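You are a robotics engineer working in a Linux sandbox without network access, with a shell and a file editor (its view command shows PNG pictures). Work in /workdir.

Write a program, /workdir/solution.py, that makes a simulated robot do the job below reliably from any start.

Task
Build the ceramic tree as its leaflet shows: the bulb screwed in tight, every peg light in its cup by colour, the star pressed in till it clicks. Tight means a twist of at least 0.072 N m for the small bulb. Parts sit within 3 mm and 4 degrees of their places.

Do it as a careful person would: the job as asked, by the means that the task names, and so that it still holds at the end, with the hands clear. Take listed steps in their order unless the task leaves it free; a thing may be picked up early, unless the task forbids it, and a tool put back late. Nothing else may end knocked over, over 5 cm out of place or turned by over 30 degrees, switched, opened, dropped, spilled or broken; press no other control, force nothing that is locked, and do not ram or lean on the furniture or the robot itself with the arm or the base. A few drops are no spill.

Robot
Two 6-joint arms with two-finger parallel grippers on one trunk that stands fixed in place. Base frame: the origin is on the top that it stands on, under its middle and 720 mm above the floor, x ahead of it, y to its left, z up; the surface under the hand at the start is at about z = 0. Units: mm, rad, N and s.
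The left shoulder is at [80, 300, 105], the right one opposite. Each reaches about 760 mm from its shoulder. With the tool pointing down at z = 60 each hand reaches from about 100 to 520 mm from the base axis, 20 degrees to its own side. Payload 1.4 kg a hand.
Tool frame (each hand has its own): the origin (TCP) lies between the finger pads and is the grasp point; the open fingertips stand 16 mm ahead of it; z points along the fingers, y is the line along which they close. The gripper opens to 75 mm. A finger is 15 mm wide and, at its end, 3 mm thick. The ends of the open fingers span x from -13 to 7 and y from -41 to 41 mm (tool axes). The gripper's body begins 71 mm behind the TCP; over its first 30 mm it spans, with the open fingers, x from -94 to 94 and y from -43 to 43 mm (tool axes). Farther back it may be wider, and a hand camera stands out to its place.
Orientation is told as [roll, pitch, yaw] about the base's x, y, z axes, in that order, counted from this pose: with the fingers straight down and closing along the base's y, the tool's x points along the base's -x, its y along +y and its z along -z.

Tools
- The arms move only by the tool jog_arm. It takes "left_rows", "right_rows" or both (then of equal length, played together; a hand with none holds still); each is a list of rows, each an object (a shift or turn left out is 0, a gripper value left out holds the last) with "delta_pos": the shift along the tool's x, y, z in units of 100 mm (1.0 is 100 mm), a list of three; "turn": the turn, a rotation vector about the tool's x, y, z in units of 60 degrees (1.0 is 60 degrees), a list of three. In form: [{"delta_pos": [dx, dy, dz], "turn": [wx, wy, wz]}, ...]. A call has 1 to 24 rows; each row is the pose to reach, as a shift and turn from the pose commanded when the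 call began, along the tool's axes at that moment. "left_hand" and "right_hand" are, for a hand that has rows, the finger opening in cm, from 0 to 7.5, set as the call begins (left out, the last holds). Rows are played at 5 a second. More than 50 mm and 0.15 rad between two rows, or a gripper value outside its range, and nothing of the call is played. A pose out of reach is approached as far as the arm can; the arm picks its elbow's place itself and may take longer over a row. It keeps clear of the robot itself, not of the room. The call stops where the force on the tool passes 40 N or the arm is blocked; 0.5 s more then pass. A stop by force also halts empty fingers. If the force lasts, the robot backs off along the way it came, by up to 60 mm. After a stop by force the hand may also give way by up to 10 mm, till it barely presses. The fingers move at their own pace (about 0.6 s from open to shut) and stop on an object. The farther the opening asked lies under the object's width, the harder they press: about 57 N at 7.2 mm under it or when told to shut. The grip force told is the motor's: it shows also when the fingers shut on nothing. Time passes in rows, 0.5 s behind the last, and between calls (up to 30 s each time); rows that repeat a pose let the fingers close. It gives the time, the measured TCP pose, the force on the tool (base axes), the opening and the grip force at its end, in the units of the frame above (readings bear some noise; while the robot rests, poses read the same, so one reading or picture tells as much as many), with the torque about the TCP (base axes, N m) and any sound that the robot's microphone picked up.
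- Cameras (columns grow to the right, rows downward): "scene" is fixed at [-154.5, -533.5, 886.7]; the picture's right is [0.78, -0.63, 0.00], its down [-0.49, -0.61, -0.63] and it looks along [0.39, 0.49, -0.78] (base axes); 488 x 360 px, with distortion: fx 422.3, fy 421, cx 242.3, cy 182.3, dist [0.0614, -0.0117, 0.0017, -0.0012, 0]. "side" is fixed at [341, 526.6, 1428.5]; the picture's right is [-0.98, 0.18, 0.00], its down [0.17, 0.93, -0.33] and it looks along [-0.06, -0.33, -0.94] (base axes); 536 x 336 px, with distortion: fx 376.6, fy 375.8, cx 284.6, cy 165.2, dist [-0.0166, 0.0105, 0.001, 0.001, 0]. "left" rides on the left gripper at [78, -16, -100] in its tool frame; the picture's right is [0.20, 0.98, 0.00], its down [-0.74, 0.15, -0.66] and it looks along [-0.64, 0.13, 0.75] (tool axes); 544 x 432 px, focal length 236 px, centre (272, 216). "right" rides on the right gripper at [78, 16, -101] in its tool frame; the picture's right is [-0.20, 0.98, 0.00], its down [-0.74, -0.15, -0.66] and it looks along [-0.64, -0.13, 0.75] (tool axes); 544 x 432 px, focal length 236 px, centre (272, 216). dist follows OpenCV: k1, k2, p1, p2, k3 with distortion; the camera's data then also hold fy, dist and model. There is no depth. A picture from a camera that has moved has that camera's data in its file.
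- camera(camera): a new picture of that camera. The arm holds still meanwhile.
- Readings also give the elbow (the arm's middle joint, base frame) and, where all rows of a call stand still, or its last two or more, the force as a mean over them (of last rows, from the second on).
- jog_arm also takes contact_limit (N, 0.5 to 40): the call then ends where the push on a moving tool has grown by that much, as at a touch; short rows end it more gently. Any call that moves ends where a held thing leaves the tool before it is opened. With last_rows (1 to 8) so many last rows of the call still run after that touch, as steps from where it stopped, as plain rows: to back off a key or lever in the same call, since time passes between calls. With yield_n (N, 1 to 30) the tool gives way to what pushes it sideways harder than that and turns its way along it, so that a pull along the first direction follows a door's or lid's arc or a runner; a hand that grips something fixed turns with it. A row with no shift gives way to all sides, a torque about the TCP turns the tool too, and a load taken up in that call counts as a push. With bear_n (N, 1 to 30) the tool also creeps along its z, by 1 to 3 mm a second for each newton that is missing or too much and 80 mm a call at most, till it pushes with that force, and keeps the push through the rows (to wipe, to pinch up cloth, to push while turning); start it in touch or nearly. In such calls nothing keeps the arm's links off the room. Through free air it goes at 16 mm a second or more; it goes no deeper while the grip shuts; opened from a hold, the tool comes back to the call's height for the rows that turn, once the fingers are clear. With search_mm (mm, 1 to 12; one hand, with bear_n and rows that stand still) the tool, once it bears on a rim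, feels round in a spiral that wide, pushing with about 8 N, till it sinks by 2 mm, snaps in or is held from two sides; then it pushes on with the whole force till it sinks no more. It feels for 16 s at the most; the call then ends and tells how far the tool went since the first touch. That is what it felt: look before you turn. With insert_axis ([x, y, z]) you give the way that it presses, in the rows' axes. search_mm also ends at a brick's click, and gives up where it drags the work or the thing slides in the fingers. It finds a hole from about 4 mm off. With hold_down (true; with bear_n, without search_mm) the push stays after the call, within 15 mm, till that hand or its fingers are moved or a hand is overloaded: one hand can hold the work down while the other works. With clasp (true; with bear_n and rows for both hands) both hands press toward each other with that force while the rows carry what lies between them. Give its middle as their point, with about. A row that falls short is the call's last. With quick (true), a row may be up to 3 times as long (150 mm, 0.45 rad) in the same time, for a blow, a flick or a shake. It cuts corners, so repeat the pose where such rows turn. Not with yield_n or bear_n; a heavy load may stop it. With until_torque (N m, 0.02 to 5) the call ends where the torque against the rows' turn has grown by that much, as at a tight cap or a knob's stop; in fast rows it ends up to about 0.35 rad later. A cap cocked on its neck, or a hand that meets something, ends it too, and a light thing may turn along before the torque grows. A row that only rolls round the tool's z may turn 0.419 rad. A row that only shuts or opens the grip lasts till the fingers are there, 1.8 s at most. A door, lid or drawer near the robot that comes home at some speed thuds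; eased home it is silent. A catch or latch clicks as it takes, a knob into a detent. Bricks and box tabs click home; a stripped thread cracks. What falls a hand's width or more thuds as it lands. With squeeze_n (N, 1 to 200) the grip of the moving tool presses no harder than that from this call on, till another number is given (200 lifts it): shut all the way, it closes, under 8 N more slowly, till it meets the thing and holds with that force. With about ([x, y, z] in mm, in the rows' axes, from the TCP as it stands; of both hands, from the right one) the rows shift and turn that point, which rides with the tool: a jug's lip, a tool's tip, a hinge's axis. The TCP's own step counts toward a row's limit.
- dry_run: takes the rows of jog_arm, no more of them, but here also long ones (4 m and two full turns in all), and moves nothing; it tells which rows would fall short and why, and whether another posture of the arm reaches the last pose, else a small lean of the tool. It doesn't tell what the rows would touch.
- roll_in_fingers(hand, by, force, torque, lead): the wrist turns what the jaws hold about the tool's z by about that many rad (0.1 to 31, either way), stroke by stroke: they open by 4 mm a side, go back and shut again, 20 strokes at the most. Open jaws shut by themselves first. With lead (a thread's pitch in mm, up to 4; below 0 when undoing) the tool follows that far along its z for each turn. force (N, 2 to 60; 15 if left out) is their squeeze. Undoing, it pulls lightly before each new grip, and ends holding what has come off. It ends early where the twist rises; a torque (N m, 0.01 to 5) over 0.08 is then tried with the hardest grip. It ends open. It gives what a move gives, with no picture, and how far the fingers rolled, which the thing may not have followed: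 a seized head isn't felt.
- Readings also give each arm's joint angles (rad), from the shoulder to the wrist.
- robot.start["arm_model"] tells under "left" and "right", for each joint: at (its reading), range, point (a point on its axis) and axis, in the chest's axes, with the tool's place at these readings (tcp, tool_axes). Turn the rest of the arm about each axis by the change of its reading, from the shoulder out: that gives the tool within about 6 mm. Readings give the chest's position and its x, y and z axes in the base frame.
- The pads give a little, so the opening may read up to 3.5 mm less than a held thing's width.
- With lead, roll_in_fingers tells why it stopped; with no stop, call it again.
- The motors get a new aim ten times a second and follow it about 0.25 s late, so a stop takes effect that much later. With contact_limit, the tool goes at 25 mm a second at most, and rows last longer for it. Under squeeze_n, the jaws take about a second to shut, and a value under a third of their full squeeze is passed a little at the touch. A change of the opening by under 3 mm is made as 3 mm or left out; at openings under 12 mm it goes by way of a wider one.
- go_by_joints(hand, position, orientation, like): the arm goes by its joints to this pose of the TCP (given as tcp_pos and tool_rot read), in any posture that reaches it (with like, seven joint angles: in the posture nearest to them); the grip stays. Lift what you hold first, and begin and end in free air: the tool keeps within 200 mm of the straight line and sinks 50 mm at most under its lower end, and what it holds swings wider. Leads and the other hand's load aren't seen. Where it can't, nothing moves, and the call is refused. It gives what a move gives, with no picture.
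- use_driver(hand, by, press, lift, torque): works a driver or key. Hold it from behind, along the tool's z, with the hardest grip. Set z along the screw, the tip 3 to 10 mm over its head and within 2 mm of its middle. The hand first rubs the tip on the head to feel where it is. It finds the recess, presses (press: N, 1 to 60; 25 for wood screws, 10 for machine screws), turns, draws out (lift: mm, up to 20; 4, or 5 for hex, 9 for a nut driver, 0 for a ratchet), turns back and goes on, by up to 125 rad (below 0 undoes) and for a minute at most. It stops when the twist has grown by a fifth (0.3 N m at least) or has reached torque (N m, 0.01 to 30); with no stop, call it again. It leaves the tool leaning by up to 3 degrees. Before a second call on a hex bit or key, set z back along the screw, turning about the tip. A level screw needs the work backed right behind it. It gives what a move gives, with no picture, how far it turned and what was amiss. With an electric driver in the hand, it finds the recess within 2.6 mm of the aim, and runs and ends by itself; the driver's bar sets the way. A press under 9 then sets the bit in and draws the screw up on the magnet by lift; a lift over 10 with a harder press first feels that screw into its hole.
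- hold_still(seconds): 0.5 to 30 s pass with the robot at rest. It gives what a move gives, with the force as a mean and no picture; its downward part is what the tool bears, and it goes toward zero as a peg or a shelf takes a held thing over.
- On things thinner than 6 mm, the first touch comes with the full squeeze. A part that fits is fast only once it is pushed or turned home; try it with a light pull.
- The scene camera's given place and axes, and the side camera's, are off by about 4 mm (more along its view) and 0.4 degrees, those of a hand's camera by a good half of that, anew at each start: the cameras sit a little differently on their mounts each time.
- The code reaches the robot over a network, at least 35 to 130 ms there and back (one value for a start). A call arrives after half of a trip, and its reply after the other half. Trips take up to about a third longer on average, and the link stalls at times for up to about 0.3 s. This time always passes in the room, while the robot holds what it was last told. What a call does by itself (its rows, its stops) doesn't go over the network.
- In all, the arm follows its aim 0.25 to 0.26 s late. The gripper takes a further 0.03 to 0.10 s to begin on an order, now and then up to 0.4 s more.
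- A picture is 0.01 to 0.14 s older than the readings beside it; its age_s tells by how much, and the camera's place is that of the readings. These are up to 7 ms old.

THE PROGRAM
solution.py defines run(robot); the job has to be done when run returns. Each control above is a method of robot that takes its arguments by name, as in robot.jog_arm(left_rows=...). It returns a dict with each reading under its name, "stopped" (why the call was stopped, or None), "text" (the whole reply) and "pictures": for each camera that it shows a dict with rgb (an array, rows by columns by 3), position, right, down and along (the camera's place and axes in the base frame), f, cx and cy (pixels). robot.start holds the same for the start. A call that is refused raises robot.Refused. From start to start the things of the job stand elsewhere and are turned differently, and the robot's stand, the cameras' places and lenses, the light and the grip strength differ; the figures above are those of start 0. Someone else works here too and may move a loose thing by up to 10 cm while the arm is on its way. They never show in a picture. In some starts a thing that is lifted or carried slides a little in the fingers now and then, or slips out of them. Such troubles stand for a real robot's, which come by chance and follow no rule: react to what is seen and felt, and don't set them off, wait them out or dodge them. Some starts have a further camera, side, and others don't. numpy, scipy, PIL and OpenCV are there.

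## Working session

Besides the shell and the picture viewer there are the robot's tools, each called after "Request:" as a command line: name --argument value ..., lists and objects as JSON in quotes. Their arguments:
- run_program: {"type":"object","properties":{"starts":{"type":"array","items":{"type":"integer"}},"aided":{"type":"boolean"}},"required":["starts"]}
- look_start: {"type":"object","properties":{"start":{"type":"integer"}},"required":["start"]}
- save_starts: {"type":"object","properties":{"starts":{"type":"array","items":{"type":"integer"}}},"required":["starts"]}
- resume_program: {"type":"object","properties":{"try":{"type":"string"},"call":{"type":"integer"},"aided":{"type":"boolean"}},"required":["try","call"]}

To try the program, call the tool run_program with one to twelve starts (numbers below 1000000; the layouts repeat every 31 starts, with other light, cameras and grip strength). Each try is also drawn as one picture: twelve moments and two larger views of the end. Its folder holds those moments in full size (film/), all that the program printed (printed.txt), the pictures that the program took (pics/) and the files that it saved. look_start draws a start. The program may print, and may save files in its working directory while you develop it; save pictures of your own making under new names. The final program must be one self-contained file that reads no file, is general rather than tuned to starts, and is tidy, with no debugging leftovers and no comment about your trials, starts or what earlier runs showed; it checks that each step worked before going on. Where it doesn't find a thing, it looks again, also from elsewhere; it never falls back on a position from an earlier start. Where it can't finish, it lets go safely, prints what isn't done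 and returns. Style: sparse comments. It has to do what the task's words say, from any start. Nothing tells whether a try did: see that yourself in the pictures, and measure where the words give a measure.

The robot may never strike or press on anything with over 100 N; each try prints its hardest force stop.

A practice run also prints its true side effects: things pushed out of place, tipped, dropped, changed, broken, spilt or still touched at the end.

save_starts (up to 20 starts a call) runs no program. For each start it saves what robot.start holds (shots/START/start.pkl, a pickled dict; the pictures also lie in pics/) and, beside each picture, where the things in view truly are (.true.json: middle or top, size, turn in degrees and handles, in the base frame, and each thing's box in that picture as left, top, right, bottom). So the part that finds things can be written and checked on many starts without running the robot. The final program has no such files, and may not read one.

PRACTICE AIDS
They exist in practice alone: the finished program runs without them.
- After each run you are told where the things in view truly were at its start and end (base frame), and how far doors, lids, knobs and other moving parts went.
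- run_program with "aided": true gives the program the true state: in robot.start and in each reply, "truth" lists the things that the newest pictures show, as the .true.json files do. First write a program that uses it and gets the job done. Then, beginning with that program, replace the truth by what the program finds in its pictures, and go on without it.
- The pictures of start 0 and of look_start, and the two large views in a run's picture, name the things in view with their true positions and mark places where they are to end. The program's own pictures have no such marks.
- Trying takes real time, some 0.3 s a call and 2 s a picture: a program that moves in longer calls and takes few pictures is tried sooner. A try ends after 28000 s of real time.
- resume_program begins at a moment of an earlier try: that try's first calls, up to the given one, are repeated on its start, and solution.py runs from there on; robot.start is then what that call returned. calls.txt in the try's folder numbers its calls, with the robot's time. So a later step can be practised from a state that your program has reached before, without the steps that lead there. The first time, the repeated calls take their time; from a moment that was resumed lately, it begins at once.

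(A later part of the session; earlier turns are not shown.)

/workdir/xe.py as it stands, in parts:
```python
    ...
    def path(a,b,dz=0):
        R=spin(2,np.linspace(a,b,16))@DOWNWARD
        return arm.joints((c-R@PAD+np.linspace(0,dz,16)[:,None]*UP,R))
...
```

```bash
cd /workdir; cat src/50_arm* src/55_plan*
```

```text
# ---------------------------------------------------------------- motion

PAD = np.array([0, 0, 10.0])  # the spot between the pads that meets a part's waist
FRICTION = np.array([0.008, 0.007, 0.010, 0.011, 0.0118, 0.0105])  # how far an unloaded joint trails its aim
SCATTER = np.array([0.0011, 0.0026, 0.0022, 0.0011, 0.0011, 0.0011])  # of a joint's small steps


def spaced(base, corners, pace):
    """Joint rows along straight legs in joint space, about pace mm apart."""
    rows = []
    for a, b in zip(corners, corners[1:]):
        p, R = forward(base, np.linspace(a, b, 7))
        turn = norm(rotvec(np.swapaxes(R[:-1], 1, 2) @ R[1:]), axis=1)
        length = 6 * max(norm(np.diff(p, axis=0), axis=1).max(), 300 * turn.max())
        rows.extend(np.linspace(a, b, int(length / pace) + 2)[1:])
    return np.array(rows)


class Arm(Linkage):
    """Moves in joint space, leading each joint's aim by its friction."""

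    def __init__(self, robot, side):
        self.robot, self.side, self.sign = robot, side, 1 if side == 'left' else -1
        start = robot.start
        points, picture = start['arm_model'][side]['point'], start['pictures'][side]
        base = np.array(start['chest position']) + [points[0][0], points[0][1], points[1][2]]
        super().__init__(base, compose(invert(self.read(start)), self.camera_pose(picture)))
        self.grey = picture['rgb'][345:420, 190:370].mean((0, 1)).astype('f4')
        self.friction, self.droop, self.play = FRICTION.copy(), np.zeros(6), np.zeros(6)
        self.q = self.aim = inverse(base, self.read(start))
        self.held = None  # a part, with its pose in the tool's frame
        self.sounds = ''
        self.note(start)

    def read(self, reply):
        R = Rotation.from_euler('xyz', reply[f'{self.side}_tool_rot']).as_matrix()
        return np.array(reply[f'{self.side}_tcp_pos'], float), R @ DOWNWARD

    @staticmethod
    def camera_pose(picture):
        axes = np.array([picture['right'], picture['down'], picture['along']]).T
        return np.array(picture['position'], float), rot(rotvec(axes))

    def note(self, reply):
        q = inverse(self.base, self.read(reply))
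        self.play = np.clip(self.play + (q - self.q) / 0.004, -1, 1)
        self.q, self.width, self.reply = q, reply[f'{self.side}_width'], reply
        self.sounds += str(reply.get('heard', ''))

    def call(self, control, **arguments):
        try:
            self.note(control(**arguments))
        except self.robot.Refused as refusal:
            raise Trouble(f'a move of the {self.side} arm was refused: {refusal}') from refusal

    def strain(self):
        return self.aim - self.q

    def pose(self):
        return self.tool(self.q, self.strain(), self.play)

    def look(self):
        picture = self.robot.camera(camera=self.side)['pictures'][self.side]
        q = inverse(self.base, compose(self.camera_pose(picture), invert(self.mount)))
        return View(picture, self, (q, self.strain(), self.play))

    def lead(self, q, force=0.0):
        """How far the aim lies ahead of a resting arm that bears its load and presses down with force."""
        load = self.held.shape.weight if self.held else 0
        rise = (carry(forward(0, q)[1] @ PAD) @ jacobian(0, q))[2]
        return self.droop + rise * (load - force) / 1000 / STIFFNESS

    def lag(self, q):
        return self.friction + 0.1 * abs(weight_torque(self.base, q)) / STIFFNESS

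    def relax(self):
        """Aims at where the arm is, which also makes the aim known again."""
        self.aim = self.q + self.lead(self.q)
        p, R = forward(self.base, self.aim)
        turn = Rotation.from_matrix(R @ DOWNWARD).as_euler('xyz')
        self.call(self.robot.go_by_joints, hand=self.side, position=p.tolist(), orientation=turn.tolist())

    def rows(self, aims):
        p, R = compose(invert(forward(self.base, self.aim)), forward(self.base, aims))
        return {f'{self.side}_rows': [{'delta_pos': a.tolist(), 'turn': w.tolist()}
                                      for a, w in zip(p / 100, rotvec(R) / rad(60))]}

    def jog(self, aims, **options):
        aims = spaced(self.base, [self.aim, *np.clip(aims, LOWEST + 0.01, HIGHEST - 0.01)], 43)
        for part in np.array_split(aims, (len(aims) + 20) // 21):
            self.call(self.robot.jog_arm, **self.rows(part), **options)
            self.aim = part[-1]
            if self.reply['stopped'] or 'out of reach' in self.reply['text']:
                why = self.reply['stopped'] or 'out of reach'
                with contextlib.suppress(Trouble):
                    self.relax()
                raise Trouble(f'the {self.side} arm stopped: {why}')

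    def glide(self, corners, pace=35, learn=True, force=0.0):
        path = spaced(self.base, [self.q, *corners], pace)
        steps = np.diff([self.q, *path], axis=0)
        ways = np.clip(steps / 0.0007, -1, 1)
        rests = path + [self.lead(q, force) for q in path]
        aims = rests + self.lag(path) * ways
        self.jog([*aims, aims[-1], aims[-1], aims[-1], rests[-1]])
        short = np.clip(path[-1] - self.q, -0.008, 0.008) * (abs(steps[-4:].sum(0)) > 0.02) * (learn and not self.held)
        self.droop = self.droop + 0.1 * short
        self.friction = np.clip(self.friction + 0.1 * short * ways[-1], 0.5 * FRICTION, 2 * FRICTION)

    def slide(self, goal, pace=8):
        """Takes the tool straight to a pose, or as near as the joints allow."""
        way, weights = gap(goal, self.pose()), np.array([1, 1, 1, 60, 60, 60])
        ends = LOWEST + 0.03, HIGHEST - 0.03
        path = [np.clip(self.q, *ends)]
        for share in np.linspace(1, 0, int(norm(way * weights) / 15) + 2)[1:]:
            stop = nudged(goal, -share * way)
            path.append(least_squares(lambda q: weights * gap(stop, self.tool(q)), path[-1],
                                      bounds=ends, max_nfev=15, xtol=1e-4).x)
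        self.glide(path[1:], pace, False)

    def miss(self, goal, point):
        """The twist, about a point in the tool's frame, that is left to the goal."""
        return gap(*(compose(pose, (point, np.eye(3))) for pose in (goal, self.pose())))

    def slopes(self, point):
        return carry(self.pose()[1] @ point) @ jacobian(self.base, self.q)

    def settle(self, goal, point, tolerance, tries=7, way=UP):
        """Brings a point that rides with the tool to its goal, by the joints that do so most surely.

        A miss along the given way counts for less.
        """
        weights = np.diag([1, 1, 0.45, 25, 25, 25])
        weights[:2, 2] = -way[:2]
        for _ in range(tries):
            miss = weights @ self.miss(goal, point)
            if norm(miss[:2]) < tolerance and norm(miss[2:]) < 2 * tolerance:
                return
            J, options = weights @ self.slopes(point), []
            for used in np.array(list(itertools.product((0, 1), repeat=6)))[1:]:
                change = np.linalg.solve((J * used).T @ (J * used) + 100 * np.eye(6), (J * used).T @ miss)
                options.append((np.sum((miss - J @ change) ** 2) + np.sum((J * used * SCATTER) ** 2), change))
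            change = min(options, key=lambda option: option[0])[1]
            if abs(change).max() > 0.015:
                self.glide([self.q + change], 3, False)
            else:
                self.pulse(change)

    def pulse(self, change):
        """Moves joints by a few mrad: a brief push past their friction, then rest."""
        rest = self.q + self.lead(self.q)
        push = np.sign(change) * (abs(change) > 0.0005) * (1.2 * self.lag(self.q) + abs(change) * 2.5)
        self.jog([rest + push, rest + change])

    def dip(self, point, depth, force=0.0):
        """Lowers a point by the shoulder alone, which keeps it on a true arc; farther, if the force needs that."""
        lever = -self.slopes(point)[2, 1]
        if force:
            depth = max(depth, force * lever ** 2 / 1000 / STIFFNESS[1])
        self.glide([self.q + np.eye(6)[1] * depth / lever], 3, False)

    def bear(self, force):
        self.jog([self.q + self.lead(self.q, force)] * 4)

    def grip(self, opening, squeeze=200, rows=4):
        self.jog([self.q + self.lead(self.q)] * rows, **{f'{self.side}_hand': opening / 10}, squeeze_n=squeeze)

    def spheres(self):
        hand = hand_spheres(self.width, self.sign)
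        if not self.held:
            return hand
        (p, R), own = self.held.pose, self.held.shape.spheres
        return np.vstack([np.c_[p + own[:, :3] @ R.T, own[:, 3]], hand])


# ---------------------------------------------------------------- planning

SPARE = 12.0  # how much wider than a part the fingers open
RANDOM = np.random.default_rng(0)


def upright(pose):
    return pose[1][2, 2] > 0.7


def reachable(q):
    """How freely the joints can move there, with the elbow bent and the wrist kept off the base's axis."""
    wrist = chain(0, np.nan_to_num(q))[0][4]
    out = wrist[..., 0] * np.cos(q[..., 0]) + wrist[..., 1] * np.sin(q[..., 0])
    return np.where((out > 105) & (q[..., 1] > -0.8), np.minimum(leeway(q), 0.7 * (q[..., 2] - 0.5)), -1)


def grip_poses(room, shape, pose):
    """The tool's poses for all grips on a part at rest, and how far each had to be raised."""
    R = pose[1] @ GRIPS
    waist = pose[0] + shape.waist * pose[1][:, 2]
    lowest = pose[0][2] + shape.shoulder if upright(pose) else room.floor(waist) + 1.5
    tips = np.array(list(itertools.product((-6, 6), (-shape.width / 2 - 9, shape.width / 2 + 9), (16,)))) - PAD
    rise = np.maximum(lowest - waist[2] - (R[..., 2, :] @ tips.T).min(-1), 0)
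    return (waist - R @ PAD + rise[..., None] * UP, R), rise


def pose_costs(room, arm, tools, opening, lift, margin):
    """How awkward each tool pose is, with the way straight up from it; inf where it won't do."""
    costs = np.full(tools[0].shape[:-1], np.inf)
    q = np.stack([arm.joints(shifted(tools, h * UP)) for h in (0, lift / 3, lift)])
    free = reachable(q).min(0)
    ok = (free > 0.02 + 0.04 * margin) & (abs(q[2] - q[0]).max(-1) < 0.7)
    if ok.any():
        gaps = room.clearances(arm, q[:, ok], hand_spheres(opening, arm.sign)).min(0)
        gaps[:, -1] += 9  # the robot itself guards this gap, so a narrow one is worth a try
        crowded = np.where(gaps > 1.8 * margin - 1, (np.maximum(14 - gaps, 0) / 9) ** 2, np.inf).sum(-1)
        crowded += np.maximum(13 - gaps[:, -1], 0)
        eye, stem = compose(tools, arm.mount)[0][ok], compose(tools, (PAD, np.eye(3)))[0][ok] - 12 * UP
        sight = np.linspace(eye, stem, 12, axis=1)[:, 1:9] + 10 * UP
        hidden = room.distances(sight, np.zeros(8), room.parts + room.furniture[:1]).min(-1) < 6
        flat = np.maximum(angle(unit(eye - stem)) - rad(65), 0) / rad(3)
        cramped = (np.maximum(0.25 - free[ok], 0) / 0.1) ** 2 + norm(q[0][ok][:, 4:], axis=1) ** 2 / 4
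        costs[ok] = crowded + 2 * hidden + flat + cramped
    return costs


def off_axis(arm, grips):
    """How far from end-on the hand's camera sees a part that it holds."""
    return np.arccos(abs(unit(grips @ (arm.mount[0] - PAD))[..., 2]))


def grip_costs(room, arm, shape, pose, lift=HOVER, margin=1.0):
    tools, rise = grip_poses(room, shape, pose)
    costs = pose_costs(room, arm, tools, shape.width + SPARE, lift, margin)
    ok, waist = np.isfinite(costs), pose[0] + shape.waist * pose[1][:, 2]
    shut = hand_spheres(shape.narrowest, arm.sign)
    others = [thing for thing in room.parts + room.furniture if room.gap_at(waist, [thing]) > 0]
    caught = room.distances(tools[0][ok][:, None] + apply(tools[1][ok][:, None], shut[:, :3]), shut[:, 3], others)
    costs[ok] += np.where(caught.min(-1) > 0.8, 0, np.inf)
    slant = np.arccos(np.clip(-tools[1][..., 2, 2], -1, 1))
    costs += slant ** 2 + (tools[1][..., 2, 1] / 0.2) ** 2 + np.where(rise < 5.5, rise / 4, np.inf)
    if isinstance(shape, Lamp):
        costs += np.interp(off_axis(arm, GRIPS), rad([15, 19, 33]), (14, 1.4 if upright(pose) else 7, 0))
    if isinstance(shape, Star):
        costs[abs(GRIPS[..., 1] @ shape.closing) < 0.99] = np.inf
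    return costs


def catches(lamp):
    """Ways to catch a lying lamp anywhere and any way round, as (stand-in, height on the lamp, shift, cost by grip).

    With a shift the hand stays beside the lamp, wide open, and a finger sweeps it in.
    """
    snug, wide = Bundle(lamp, lamp.height), Bundle(lamp, 62)
    ways = [(snug, share * lamp.height, np.zeros(3), share != 0.5) for share in (0.5, 0.25, 0.75)]
    for way in heading(rad(np.arange(0, 360, 30))):
        ways.append((wide, lamp.middle, (29 - lamp.radius) * way, np.where(abs(GRIPS[..., 1] @ way) > 0.96, 4, np.inf)))
    return ways


def folded(costs, shape):
    """Each arm's least cost among grips that the part's symmetry makes alike."""
    return costs.reshape(2, shape.turns, -1).min(1)


def open_spots(room, shape):
    """Free places in the open to lay a part down for a new grip."""
    spots = []
    for x, y in itertools.product(range(200, 451, 50), range(-440, 441, 40)):
        floors = {room.floor(p) for p in circle(shape.radius + 25, 0, 8, (x, y, 0))}
        foot = np.array([x, y, min(floors)], float)
        space = room.distances(foot[None] + 15 * UP, np.full(1, shape.radius + 35.0), room.parts + room.furniture).min()
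        if len(floors) == 1 and space > 0 and room.off_tree(foot) > shape.radius + 50:
            spots.append((norm(foot[:2] - [330, 0]) - 4 * space, foot))
    feet = []
    for _, foot in sorted(spots, key=lambda spot: spot[0]):
        if len(feet) < 3 and all(norm(foot - other) > 140 for other in feet):
            feet.append(foot)
    if isinstance(shape, (Tier, Bundle)):
        return [Seat(None, standing(foot, a)) for foot in feet for a in rad([0, 30])]
    thickness = (STAR if shape is STAR_TIPS else shape).width
    return [Seat(None, lying(shape, foot + thickness / 2 * UP, a)) for foot in feet for a in rad(np.arange(0, 360, 60))]


def spare_seats(room, shape):
    return room.stores(shape) + open_spots(room, shape)


def next_move(room, parts, seats, noise, margin):
    """The part's index and the arm, grip and seat of the easiest move; the seat may be a stop on the way.

    Where no grip will do, the index comes with None for the rest.
    """
    shape = parts[0].shape

    def tables(pose, seat):
        lift = seat.lift if seat else HOVER
        costs = np.array([grip_costs(room, arm, shape, pose, lift, margin) for arm in room.arms])
        return costs + noise * RANDOM.random((2, 1, costs.shape[2]))

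    def moves(origins, targets):
        a, b = (np.array([folded(costs, shape) for costs in group]) for group in (origins, targets))
        return a[:, None] + b

    picks = [tables(part.pose, part.seat) + part.snags for part in parts]
    places = [tables(seat.pose(), seat) for seat in seats]
    direct = moves(picks, places).min((2, 3))
    k, goal = min(zip(*linear_sum_assignment(np.minimum(direct, 40))), key=lambda pair: direct[pair])
    if direct[k, goal] > 12:
        count, seats = len(seats), seats + spare_seats(room, shape)
        places += [tables(seat.pose(), seat) for seat in seats[count:]]
        ends = goal if len(parts) > 1 else range(count)
        onward = dijkstra(moves(places, places).min((2, 3)) + 6, indices=ends, min_only=True)
        goal = np.argmin(moves([picks[k]], places)[0].min((1, 2)) + onward + 1e3 * np.isinf(onward))
    totals = picks[k].reshape(2, shape.turns, -1) + folded(places[goal], shape)[:, None]
    if not np.isfinite(totals.min()):
        return k, None, None, None
    side, *grip = np.unravel_index(totals.argmin(), picks[k].shape)
    return k, room.arms[side], tuple(grip), seats[goal]


def placing(room, arm, held, seat, noise=0):
    """The turn about its axis with which a held part is set down most easily, and its cost."""
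    shape = held.shape
    turns = standing([0, 0, 0], np.arange(shape.turns) * 2 * np.pi / shape.turns)
    tools = compose(compose(seat.pose(), turns), invert(held.pose))
    costs = pose_costs(room, arm, tools, max(shape.width, arm.width) + SPARE, seat.lift, 0)
    costs += noise * RANDOM.random(len(costs))
    if not upright(seat.pose()):
        costs += (tools[1][:, 2, 1] / 0.2) ** 2
    elif isinstance(shape, Lamp) and off_axis(arm, held.pose[1].T) < rad(15):
        costs += np.inf
    return (turns[0], turns[1][costs.argmin()]), costs.min()


def vantages(room, point, size):
    """An arm and up to two of its postures that show a spot from close above."""
    R = GRIPS[::2, VERTICAL - 6:VERTICAL + 7:2].reshape(-1, 3, 3)
    tools, options = (point - R @ [20, 0, 100 + size / 2], R), []
    for arm in room.arms:
        q, eyes = arm.joints(tools), compose(tools, arm.mount)[0]
        for k in np.flatnonzero(reachable(q) > 0.08):
            options.append((angle(unit(eyes[k] - point)) + 0.1 * norm(q[k] - arm.q), arm, q[k], eyes[k]))
    chosen = []
    for _, arm, q, eye in sorted(options, key=lambda option: option[0]):
        if len(chosen) < 2 and all(arm is first and norm(eye - other) > 70 for first, _, other in chosen):
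            others = [thing for thing in room.fixed + room.parts if room.gap_at(point, [thing]) > 0]
            sight = np.linspace(point, eye, 30)[2:]
            if room.gap_at(sight, others) > 4 and room.clearances(arm, q, arm.spheres()).min() > 12:
                chosen.append((arm, q, eye))
    return [(arm, q) for arm, q, _ in chosen]


def raised_postures(arm, q):
    p, R = arm.tool(q)
    straight = arm.joints((p + np.array([30 * UP, 60 * UP, 110 * UP, -45 * R[:, 2]]), R))
    leaned = q + np.array([[0.15], [0.3], [0.55]]) * [0, -1, 0, 0, 0, 0]
    levelled = leaned + np.array([[0.1], [0.2], [0.3]]) * [0, 0, -1, 1, 0, 0]
    return np.vstack([straight, leaned, levelled])


def route(room, arm, goal):
    """The corners of a way in joint space that keeps clear of the room."""
    ends, hand = np.array([arm.q, goal]), arm.spheres()
    spots, end_gaps = arm.tool(ends)[0], room.clearances(arm, ends, hand)
    end_free = min(0.03, reachable(ends).min())

    def clear(a, b):
        q = np.vstack([a, spaced(arm.base, [a, b], 10)])
        away = norm(arm.tool(q)[0][:, None] - spots, axis=2)
        need = np.minimum((end_gaps - 2 + widening * away[..., None]).min(1), margin)
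        return reachable(q).min() >= end_free - 0.01 and (room.clearances(arm, q, hand) >= need).all()

    for (margin, widening), count in itertools.product(((16, 0.15), (8, 0.04)), (0, 40, 150)):
        nodes = [ends] + [raised_postures(arm, q) for q in (*ends, ends.mean(0))] + [[mirrored(RAISED, arm)]]
        about = ends[0] + RANDOM.random((count, 1)) * (ends[1] - ends[0]) - [0, 0.3, 0, 0, 0, 0]
        nodes = np.vstack(nodes + [about + RANDOM.normal(0, 0.35, (count, 6))])
        usable = reachable(nodes) > 0.03
        usable[usable] = room.clearances(arm, nodes[usable], hand).min(-1) > 3
        usable[:2] = True
        nodes = nodes[usable]
        lengths = norm((nodes[:, None] - nodes) * [3, 4, 3, 2, 2, 1], axis=2) + 0.7
        checked = {}
        for _ in range(150):
            before = dijkstra(lengths, indices=1, return_predecessors=True)[1]
            if before[0] < 0:
                break
            way = [0]
            while way[-1] != 1:
                way.append(before[way[-1]])
            for a, b in zip(way, way[1:]):
                if (a, b) not in checked:
                    checked[a, b] = clear(nodes[a], nodes[b])
                if not checked[a, b]:
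                    lengths[a, b] = lengths[b, a] = np.inf
                    break
            else:
                return nodes[way[1:]]
    raise Trouble(f'no clear way for the {arm.side} arm')
```

```bash
cd /workdir; export OMP_NUM_THREADS=1; cat > t81.py <<'EOF'
import sys, glob, json, os, numpy as np, cv2
# the last pictures of runs, cropped round the tree
rows=[]
def crop(im,label,S=320):
    hsv=cv2.cvtColor(im,cv2.COLOR_BGR2HSV)
    m=((hsv[...,0]>45)&(hsv[...,0]<85)&(hsv[...,1]>90)).astype('u1')
    m=cv2.morphologyEx(cv2.morphologyEx(m,cv2.MORPH_OPEN,np.ones((2,2))),cv2.MORPH_CLOSE,np.ones((9,9)))
    n,l,st,c=cv2.connectedComponentsWithStats(m)
    if n<2: return np.zeros((S,S,3),'u1'),0
    k=1+st[1:,4].argmax();x,y,w,h,a=st[k];r=max(w,h)*0.68+6;u,v=x+w/2,y+h/2
    M=np.array([[S/2/r,0,S/2-u*S/2/r],[0,S/2/r,S/2-v*S/2/r]])
    c=cv2.warpAffine(im,M,(S,S),flags=cv2.INTER_CUBIC);cv2.putText(c,label,(4,16),0,.5,(255,255,255),2);return c,a
for n in sys.argv[2:]:
    d=f'runs/{sys.argv[1]}_start{n}'
    fs=sorted(glob.glob(d+'/pics/*.png'),key=lambda f:int(os.path.basename(f).split('_')[0]))
    L=[f for f in fs[-8:] if 'left' in f];R=[f for f in fs[-8:] if 'right' in f]
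    row=[crop(cv2.imread(sorted(glob.glob(d+'/film/*'))[-1]),n)[0]]
    for f in [R[-1]]+L[:2]: row.append(crop(cv2.imread(f),os.path.basename(f)[:-4])[0])
    rows.append(np.hstack(row))
cv2.imwrite('v/a.png',np.vstack(rows))
EOF
python t81.py 025 1244 1253 1254; cp v/a.png v/e1.png;  python t81.py 025 1259 1260 1261; cp v/a.png v/e2.png;  python t81.py 025 1262 1264 1265; cp v/a.png v/e3.png
```

```text
(no output)
```

View /workdir/v/e1.png

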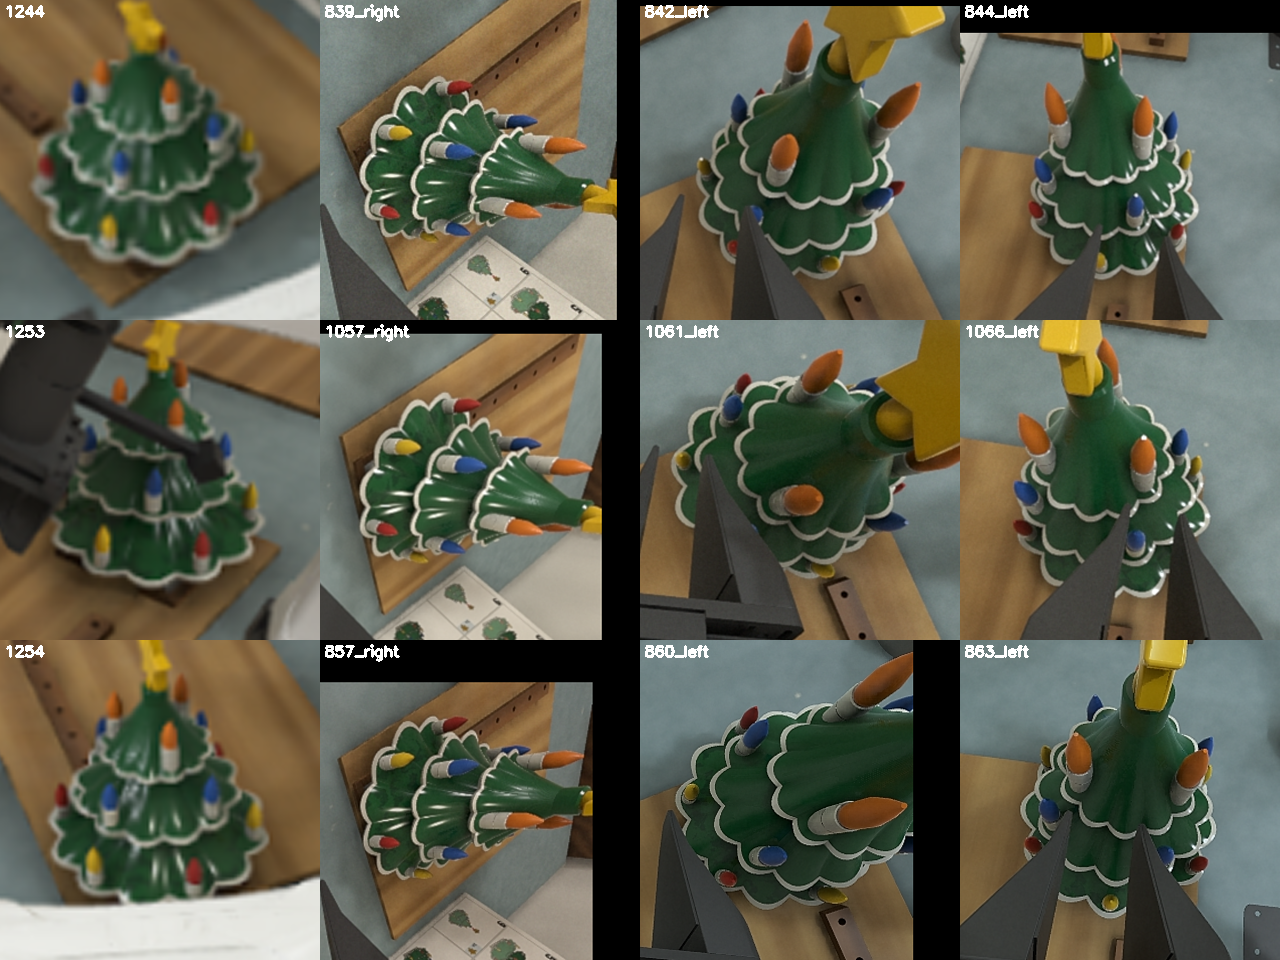

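View /workdir/v/e2.png

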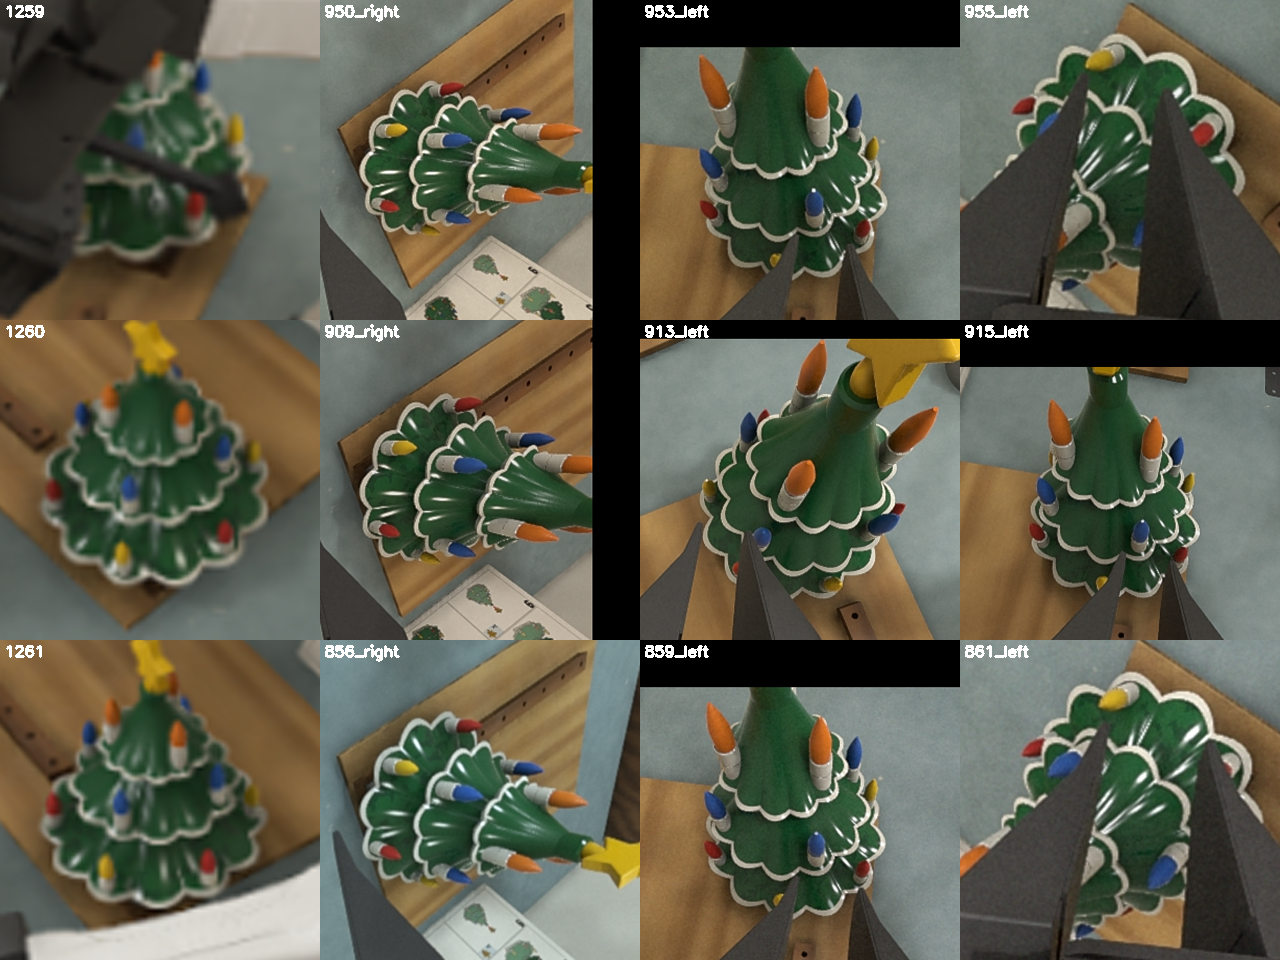

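View /workdir/v/e3.png

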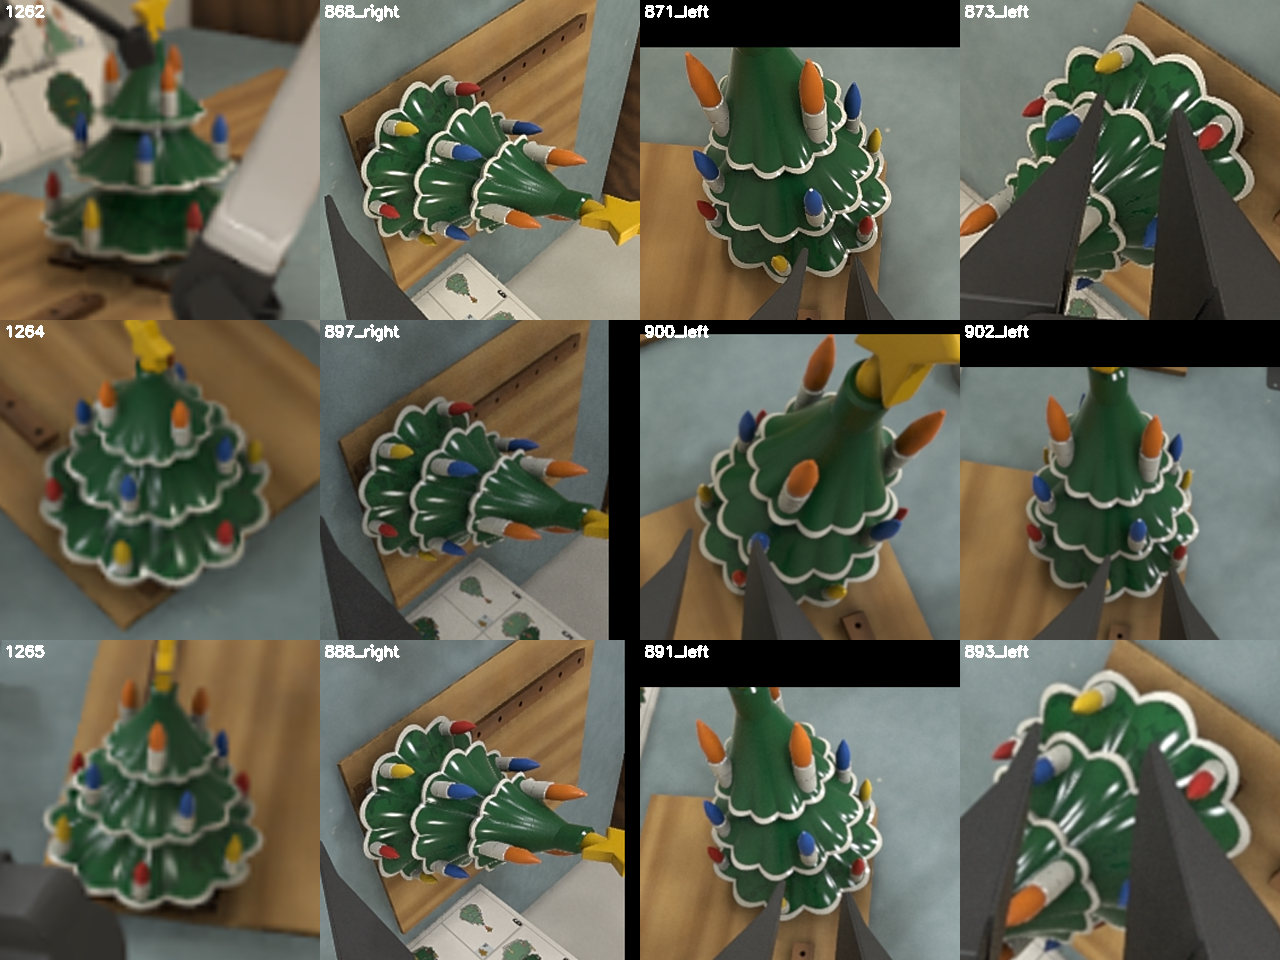

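```bash
cd /workdir; cat xd.py xk.py tail.py mk.sh s.sh mkres.py; ls runs | grep 024
```

```text
def wrap(a, period=2 * np.pi):
    return (a + period / 2) % period - period / 2


def yaw_of(R):
    return np.arctan2(R[1, 0] - R[0, 1], R[0, 0] + R[1, 1])


def _n(j): return j.robot.count()
_print=print;_said=[]
def print(*a,**k):
    s=' '.join(str(x) for x in a)
    if k.get('file') or any(w in s for w in('not finished','calls ')): _print(s[:200],**k)
    elif any(w in s for w in('TROUBLE','FETCH','SEARCH','thud','crack')) and len(_said)<9: _said.append(s);_print(s[:75])
    if not globals().get('__name__')=='old':
        with open('trace.txt','a') as f: f.write(s+'\n')
    else: _print(s)
def _desc(p):
    c=p.point(p.shape.height/2);a=p.pose[1][:,2];t=np.degrees(angle(a))
    return f"{p.shape.name[:3]}{p.shape.name.split()[-1][:1]}({c[0]:.0f},{c[1]:.0f},{c[2]:.0f}"+(' S' if p.seat else f" T{t:.0f}")+')'
def _tw(t): return '['+' '.join(f'{x:.1f}' for x in t[:3])+'|'+' '.join(f'{x:.1f}' for x in np.degrees(t[3:]))+']'
def _wrap(cls,name,before=None,after=None):
    f=getattr(cls,name)
    def g(s,*a,**k):
        c=before(s,*a,**k) if before else None
        r=f(s,*a,**k)
        if after: after(s,c,r,*a,**k)
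        return r
    setattr(cls,name,g)
_wrap(Job,'survey',after=lambda s,c,r:print('survey',_n(s),len(s.room.parts),' '.join(_desc(p) for p in s.room.parts)))
_wrap(Job,'take',before=lambda s,arm,part,grip,*a:print(f'#{_n(s)} TAKE',arm.side,_desc(part),'az',grip[0]*10,'tilt',grip[1]*7.5-90),
      after=lambda s,c,r,arm,*a:print('   width',arm.width))
_wrap(Job,'measure_held',before=lambda s,arm,v:arm.held.pose,
      after=lambda s,c,r,arm,v:print(f'   #{_n(s)} held',_tw(carry(PAD-c[0])@gap(arm.held.pose,c)),agreement(arm.held.shape,arm.held.pose,v.from_tool(),.7)))
_wrap(Job,'locate',before=lambda s,host,v:host.pose,after=lambda s,c,r,host,v:print('   host',_tw(gap(r,c)),agreement(host.shape,r,v,.7),round(np.degrees(yaw_of(r[1])),1)))
_wrap(Job,'put',before=lambda s,arm,seat:print(f'#{_n(s)} PUT',arm.side,seat.pose()[0].round(),'built' if seat in s.room.built else 'relay'))
_wrap(Job,'lower',after=lambda s,c,r,arm,seat,goal:print(f'   #{_n(s)} down',_tw(arm.miss(goal,arm.held.pose[0]))))
_RIM=[None]
_wrap(Job,'feel_in',before=lambda s,arm,rim,d:_RIM.__setitem__(0,rim),after=lambda s,c,r,*a:print('   IN',r[:2].round(1)))
_wrap(Arm,'dip',before=lambda s,p,d,f=0:s.miss(_RIM[0],p)[:3].round(1),after=lambda s,c,r,p,d,f=0:print('   up') if d<0 else print(f'   dip{f}',*([c] if not f else []),s.miss(_RIM[0],p)[:3].round(1)))
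_wrap(Job,'lay_down',before=lambda s,*a:print(f'#{_n(s)} LAYDOWN'))
_LAST={}
_fit0,_credit0=fit,credit
def fit(shape,pose,*a,**k):
    r=_fit0(shape,pose,*a,**k);_LAST['off']=gap(r,pose);return r
def credit(*a,**k):
    r=_credit0(*a,**k);_LAST['value']=r and round(r,2);return r
_wrap(Job,'check',after=lambda s,c,r,arm,part,seat:print(f'   #{_n(s)} check',_tw(_LAST['off']),_LAST['value']) if seat.host else 0)
_wrap(Job,'stroke',after=lambda s,c,r,arm,bulb,turns,squeeze:print(f'   screw #{_n(s)} {bulb.pose[0][2]-s.room.stand.pose[0][2]-BULB_HOME:.1f} {r[0]:.2f} {r[1]:.2f} {squeeze}'))
import sys
_wrap(Job,'recover',before=lambda s:print(f'#{_n(s)} TROUBLE',sys.exc_info()[1],*((_tw(_LAST['off']),_LAST['value']) if 'sit right' in str(sys.exc_info()[1]) else ())))
_wrap(Job,'straighten',before=lambda s,t:print(f'#{_n(s)} STRAIGHT',_tw(gap(t.seat.pose(),t.pose))))
_wrap(Arm,'bear',after=lambda s,c,r,f:print('   bear',f,s.pose()[0].round(1),s.reply[s.side+'_wrist_force']))
_wrap(Job,'fetch',before=lambda s,p:print(f'#{_n(s)} FETCH',_desc(p)))
_wrap(Job,'inspect',after=lambda s,c,r:print(f'#{_n(s)} inspected',[_desc(p) for p in s.room.parts if p.lost]))
_wrap(Job,'search',before=lambda s,shape:print(f'#{_n(s)} SEARCH',shape.name))
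def _note(s,c,r,reply):
    for k in reply:
        if 'sound' in k or 'hear' in k: print('   SOUND',s.robot.count(),reply[k])
_wrap(Arm,'note',after=_note)
_wrap(Job,'examine',before=lambda s,p:print(f'#{_n(s)} EXAMINE',_desc(p)),after=lambda s,c,r,p:print('   found',[_desc(x) for x in s.room.known(p.shape) if not x.seat]))
_wrap(Job,'shows_in',after=lambda s,c,r,arm,seat:print('   shows',r,_tw(gap(compose(arm.pose(),arm.held.pose),seat.pose())*[1,1,1,0,0,0])[:-13],round(np.degrees(angle(compose(arm.pose(),arm.held.pose)[1][:,2])))) if seat.host in s.room.parts and isinstance(arm.held.shape,Lamp) else 0)
def _state(j):
    def th(t): return t and (t.shape.name,t.pose,'built' if t.seat in j.room.built else 'store' if t.seat else None,t.lost)
    A=[dict({k:copy.deepcopy(v) for k,v in a.__dict__.items() if k not in('robot','reply','held')},held=th(a.held)) for a in j.arms]
    c=j.calibration
    return copy.deepcopy(dict(arms=A,values=c.values,information=c.information,guesses=c.guesses,parts=[th(p) for p in j.room.parts],busy=j.busy and j.busy.side))
def _restore(robot,S):
    def th(t):
        if not t: return None
        p=Thing([s for s in PARTS if s.name==t[0]][0],t[1]);p.kind=t[2];p.lost=t[3];p.sure=True;return p
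    init=Arm.__init__;todo=list(S['arms'])
    def make(a,robot,side): a.__dict__.update(todo.pop(0));a.robot=robot;a.held=th(a.held);a.reply=robot.start
    Arm.__init__=make;j=Job(robot);Arm.__init__=init
    B=[Thing(WORK_BOARD,S['guesses'][0]),Thing(PARTS_BOARD,S['guesses'][1])];c=j.calibration=Calibration(j.arms,B);c.information=S['information'];c.adopt(S['values'],[])
    j.room=Room(j.arms,B);j.room.parts=[th(t) for t in S['parts']];j.busy=next((a for a in j.arms if a.side==S['busy']),None)
    for p in j.room.parts:
        if p.kind=='store': p.seat=min(j.room.racks+sum(j.room.holders.values(),[]),key=lambda s:norm(s.pose()[0]-p.pose[0]))
    fill=Room.filling
    def filling(room,seat):
        for p in room.parts:
            if getattr(p,'kind',0)=='built' and p.seat is None and norm(p.pose[0]-seat.pose()[0])<9 and seat in room.built and p.shape is j.wanted: p.seat=seat;p.kind=None
        return fill(room,seat)
    Room.filling=filling;j.survey=lambda:None
    inst=j.install
    def install(shape,seats): j.wanted=shape;inst(shape,seats)
    j.install=install
    return j
CK={}
for _m in('take','put','tighten'): _wrap(Job,_m,before=lambda s,*a:CK.__setitem__(_n(s),_state(s)))
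import pickle, time, traceback, copy
np.set_printoptions(precision=2, suppress=True, linewidth=200)
class Rec:
    offset = 0
    def count(s): return len(s.log) + s.offset
    def __init__(s, r): s.r = r; s.start = r.start; s.Refused = r.Refused; s.log = []
    def __getattr__(s, n):
        def f(**k):
            try: o = getattr(s.r, n)(**k)
            except s.Refused as e: s.log.append((n, k, str(e))); raise
            c = dict(o)
            if c.get('pictures'): c['pictures'] = {h: dict(p, rgb=cv2.imencode('.png', p['rgb'])[1]) for h, p in c['pictures'].items()}
            s.log.append((n, k, c)); return o
        return f
_run = run
def run(robot):
    if type(robot).__name__ == 'Replay': return _run(robot)
    r = Rec(robot)
    try: _run(r)
    except Exception: traceback.print_exc(file=__import__('sys').stdout)
    finally:
        print('calls', len(r.log), 'pics', sum(l[0] == 'camera' for l in r.log), 'cpu', round(time.process_time()))
        pickle.dump(globals().get('CK'), open('ckpt.pkl', 'wb'))
        pickle.dump(dict(start=r.start, log=r.log), open('rec.pkl', 'wb'))
#!/bin/sh
cd /workdir; cat src/*.py "$@" > solution.py; python3 -m py_compile solution.py && wc -l solution.py
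s() { awk -v a=$3 -v b=$4 '{if(match($0,/#[0-9]+/)){n=substr($0,RSTART+1,RLENGTH-1)+0}; if(n>=a&&n<=b)print}' runs/$1_start$2/trace.txt | cut -c1-105 | sed 's/^ *//' | paste -sd';' | sed -E 's/;(#[0-9]+ (PUT|TAKE))/\n\1/g'; }
"""mkres.py run_dir call body.py: solution.py that resumes after that call with Job j restored"""
exec(open('t48.py').read().split("if __name__=='__main__':\n  for arg in sys.argv[2:]:\n    n,lo")[0])
import subprocess
d,call=sys.argv[1],int(sys.argv[2]);CK=pickle.load(open(d+'/ckpt.pkl','rb'));S=CK[max(c for c in CK if c<=call)];T=states(d)
for A in S['arms']:
    h,q,st,pl,rows,o=T[max(c for c in T if c<=call and T[c][0]==A['side'])];A.update(q=q,aim=q+st,play=pl,width=o[h+'_width'])
open('xr.py','w').write(f"STATE={pickle.dumps(S)!r}\nRec.offset={call}\ndef _run(robot):\n    j=_restore(robot,pickle.loads(STATE));room=j.room;arm=j.busy\n"+''.join('    '+l for l in open(sys.argv[3])))
subprocess.run('./mk.sh xd.py xk.py tail.py xr.py',shell=True)
024_start102
024_start103
024_start104
024_start105
024_start109
024_start119
024_start141
024_start96
```

```bash
cd /workdir; for d in runs/024_*; do echo "== $d"; n=$(grep -n -i 'held star' $d/trace.txt | head -1 | cut -d: -f1); tail -n +$n $d/trace.txt | cut -c1-190 | head -24; done | head -150
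```

```text
== runs/024_start102
== runs/024_start103
== runs/024_start104
== runs/024_start105
== runs/024_start109
== runs/024_start119
== runs/024_start141
== runs/024_start96tail: invalid number of lines: ‘+’
tail: invalid number of lines: ‘+’
tail: invalid number of lines: ‘+’
tail: invalid number of lines: ‘+’
tail: invalid number of lines: ‘+’
tail: invalid number of lines: ‘+’
tail: invalid number of lines: ‘+’
tail: invalid number of lines: ‘+’
```

```bash
cd /workdir; for d in runs/024_* runs/023_*; do [ -f $d/trace.txt ] || continue; n=$(grep -n 'TAKE.*stas' $d/trace.txt | tail -1 | cut -d: -f1); [ -n "$n" ] || continue; echo "== $d"; tail -n +$n $d/trace.txt | grep -v 'bear' | cut -c1-110 | sed 's/^ *//' | paste -sd';' | cut -c1-1100; done
```

```text
== runs/024_start102
#878 TAKE right stas(434,-406,42 S) az 180 tilt -37.5;#890 held [-0.2 0.4 0.6|0.1 -1.0 0.8] [ 68 104];width 11.5;#890 PUT right [291.  91. 190.] built;#895 held [-0.3 -0.4 0.3|-1.1 0.5 -0.3] [ 71 119];host [0.3 -0.3 -0.1|-0.0 -0.1 -0.1] [101 222] -89.2;#898 held [-0.0 -0.1 0.3|-0.2 1.0 0.2] [ 74 123];host [0.8 -0.1 -0.1|-0.0 -0.1 -0.1] [ 95 234] -89.2;dip0 [-0.2  0.1 -8.2] [-1.  -1.6  1.4];dip2.5 [-1.1 -1.3  3.1];dip4.5 [-0.4 -2.8 10.9];IN [0. 0.];SOUND 913 snap;host [-0.5 -1.0 1.0|-0.3 0.4 -0.2] [103 262] -89.4;#919 down [0.7 -0.8 -0.3|2.7 -2.4 -0.9];host [-2.0 -1.1 -0.3|-0.1 -0.2 0.6] [ 69 207] -88.9;#922 check [-1.0 0.6 0.6|3.0 0.7 2.1] 0.85;#935 inspected [];calls 936 pics 161 cpu 129
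== runs/024_start103
#762 TAKE right stas(435,-330,42 S) az 0 tilt -52.5;#772 held [0.8 -1.0 0.1|-0.0 0.1 1.5] [ 77 142];width 11.8;#772 PUT right [302. 186. 190.] built;#775 held [-0.5 -0.2 -0.2|0.6 -1.8 -0.7] [ 67 128];host [-0.5 -0.5 0.1|-0.1 -0.1 -0.2] [ 77 190] -91.4;#779 held [0.2 0.0 -0.2|0.2 0.2 -0.3] [ 72 128];host [-0.1 -0.6 0.1|-0.1 -0.0 0.1] [ 79 212] -91.3;dip0 [0.7 1.5 0.5] [-0.1  0.  -0.4];dip2.5 [-1.8 -0.9 11.2];IN [0. 0.];SOUND 793 snap;host [-1.6 -0.8 0.4|-0.1 0.2 0.3] [ 78 228] -91.0;#797 down [-1.7 -1.2 -0.1|1.9 -1.0 -0.3];host [-0.1 0.4 -0.8|-0.1 -0.2 0.9] [ 49 179] -90.1;#800 check [0.1 0.2 1.0|1.6 0.6 -1.2] 0.82;#816 inspected [];calls 817 pics 145 cpu 108
== runs/024_start104
#817 TAKE right stas(417,-346,42 S) az 180 tilt -52.5;#829 held [-0.1 -1.1 1.4|1.6 -0.6 0.8] [ 65 129];width 11.8;#829 PUT right [296. 182. 191.] built;#834 held [0.1 -0.6 -0.4|-0.3 0.9 -0.8] [ 71 142];host [-1.0 0.1 -0.9|-0.0 0.0 0.7] [ 79 195] -90.1;dip0 [ 0.7  0.7 -4.4] [0.1 0.  0.9];dip2.5 [-0.9 -1.3  3. ];dip4.5 [-2.2 -2.5 11.3];IN [0. 0.];SOUND 846 snap;host [-0.6 0.4 0.2|-0.1 -0.1 -0.2] [ 62 221] -90.3;#848 down [-1.7 -1.2 0.9|1.5 -0.2 -0.1];host [0.5 0.4 -0.5|-0.0 -0.1 -0.1] [ 42 179] -90.4;#851 check [0.2 0.2 0.7|0.4 0.9 -0.7] 0.82;#866 inspected ['yell(289,267,70 S)'];#866 SEARCH yellow peg light;calls 868 pics 157 cpu 119
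== runs/024_start105
#696 TAKE right stas(431,-415,42 S) az 180 tilt -37.5;#708 held [2.1 0.1 1.4|0.2 -0.4 1.4] [ 74 130];width 11.6;#708 PUT right [297.  84. 190.] built;#713 held [0.3 -0.5 -0.2|-0.8 -0.4 0.2] [ 65 134];host [-0.4 0.3 0.1|-0.1 -0.1 -0.0] [ 92 218] -90.8;#718 held [0.1 0.1 0.1|-0.2 1.0 -0.1] [ 69 138];host [0.8 -0.2 -0.2|-0.1 0.2 -0.0] [ 88 221] -90.8;dip0 [ 0.8  1.3 -4.8] [-0.3 -0.9  6.4];IN [0. 0.];SOUND 728 snap;host [-0.8 -0.8 0.4|-0.1 -0.2 0.1] [ 89 244] -90.7;#730 down [0.3 0.1 1.1|2.4 -1.4 -1.1];host [0.4 0.4 0.1|-0.0 0.1 0.0] [ 71 218] -90.7;#733 check [-0.7 0.7 0.3|1.4 0.8 2.3] 0.86;#744 inspected [];calls 745 pics 129 cpu 70
== runs/024_start109
#756 TAKE right stas(391,-395,42 S) az 180 tilt -37.5;#767 held [-0.4 -0.1 0.3|1.4 0.5 3.0] [ 71 140];width 11.7;#767 PUT right [245.  93. 190.] built;#772 held [0.2 0.0 0.1|0.4 0.8 -0.5] [ 65 133];host [0.1 -0.3 -0.6|-0.0 -0.3 -0.0] [ 99 222] -89.1;#775 held [-0.1 -0.1 0.0|-0.1 0.4 0.1] [ 69 131];host [0.3 0.1 0.2|0.0 -0.1 -0.0] [ 95 224] -89.1;dip0 [-0.4  0.8 -3. ] [ 0.  -1.2  5. ];dip2.5 [ 0.2 -1.5 11.3];IN [0. 0.];SOUND 790 snap;host [-0.4 -0.0 0.3|-0.2 0.4 0.1] [ 85 245] -89.0;#793 down [0.4 -1.2 0.6|1.7 -1.8 -0.5];host [0.7 -0.6 -0.3|-0.0 -0.2 -0.0] [ 70 208] -89.1;#796 check [-0.7 0.7 -0.2|0.8 0.9 3.0] 0.85;#808 inspected [];calls 809 pics 155 cpu 106
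== runs/024_start119
#695 TAKE right stas(373,-412,42 S) az 180 tilt -37.5;#706 held [-0.4 -0.3 -0.2|1.0 0.4 1.9] [ 78 134];width 11.6;#706 PUT right [234.  85. 189.] built;#711 held [0.1 -0.1 -0.1|0.0 0.1 -0.6] [ 75 124];host [1.0 0.4 1.1|0.0 0.1 2.8] [103 222] -87.4;#713 held [0.1 0.1 -0.1|-0.1 -0.0 -0.2] [ 73 125];host [-0.5 0.5 0.3|0.0 -0.0 0.2] [103 225] -87.2;dip0 [ 0.4  0.5 -3.6] [ 0.3 -0.8  2.7];dip2.5 [-0.2 -1.1  3.2];dip4.5 [-0.9 -2.2 11.2];IN [0. 0.];SOUND 729 snap;host [0.8 0.5 0.4|-0.1 -0.0 -1.3] [ 99 246] -88.5;#733 down [0.5 -2.2 0.6|1.3 -1.0 -0.8];host [-0.5 0.2 -0.2|-0.1 0.0 0.1] [ 71 211] -88.5;#736 check [-0.6 0.8 0.4|3.3 0.2 4.3] 0.85;#747 inspected [];calls 748 pics 132 cpu 112
== runs/024_start141
#1342 TAKE right stas(362,-384,42 S) az 0 tilt -37.5;#1350 held [0.3 0.4 0.7|0.9 -0.6 1.7] [ 72 133];width 11.7;#1350 PUT right [248. 132. 191.] built;#1353 held [0.1 -0.2 0.2|-0.2 -0.1 0.5] [ 63 119];host [0.8 -1.1 -0.3|0.0 -0.2 -0.1] [ 98 222] -91.2;#1356 held [-0.1 -0.1 0.1|0.1 0.0 0.4] [ 56 110];host [0.3 -0.3 -0.1|-0.1 -0.0 -0.0] [102 222] -91.2;#1360 held [0.2 0.3 0.1|-0.4 0.8 -0.6] [ 64 125];host [-0.1 -0.0 0.1|0.0 -0.1 -0.0] [100 226] -91.2;dip0 [ 0.7  1.4 -3.4] [0.7 0.9 3.5];dip2.5 [ 0.1  0.3 10.1];IN [0. 0.];SOUND 1374 snap;host [0.0 -0.4 0.4|-0.1 -0.1 0.4] [ 99 248] -90.9;#1378 down [1.0 -1.7 0.3|1.9 -1.6 -0.8];host [-0.1 0.8 -0.7|-0.0 0.2 0.3] [ 90 232] -90.6;#1381 check [0.3 0.5 -0.5|-0.9 0.7 -0.3] 0.83;#1392 inspected [];calls 1393 pics 244 cpu 254
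== runs/024_start96
#770 TAKE right stas(440,-402,42 S) az 180 tilt -37.5;#781 held [-1.1 -0.7 -0.4|0.9 -0.6 0.3] [ 77 123];width 11.7;#781 PUT right [305.  85. 190.] built;#786 held [-0.2 -0.2 0.1|0.1 0.2 0.0] [ 74 117];host [0.4 -0.6 -0.4|-0.0 -0.3 -0.1] [103 220] -90.1;#793 held [-0.0 -0.1 0.4|-0.1 0.9 0.4] [ 75 114];host [-0.3 -0.2 0.2|-0.0 -0.0 0.0] [ 98 225] -90.1;dip0 [ 0.7  0.7 -4. ] [-0.7 -0.9  3.6];dip2.5 [-1.9 -1.9 10.9];IN [0. 0.];SOUND 804 snap;host [0.4 -0.5 0.1|-0.1 0.3 0.0] [ 99 244] -90.1;#806 down [-0.4 -1.4 0.7|1.8 -1.4 -0.9];host [0.7 -0.4 0.2|-0.1 -0.1 -0.5] [ 58 186] -90.6;#809 check [0.1 0.2 -1.1|-1.1 0.3 0.1] 0.86;#820 inspected [];calls 821 pics 140 cpu 80
```

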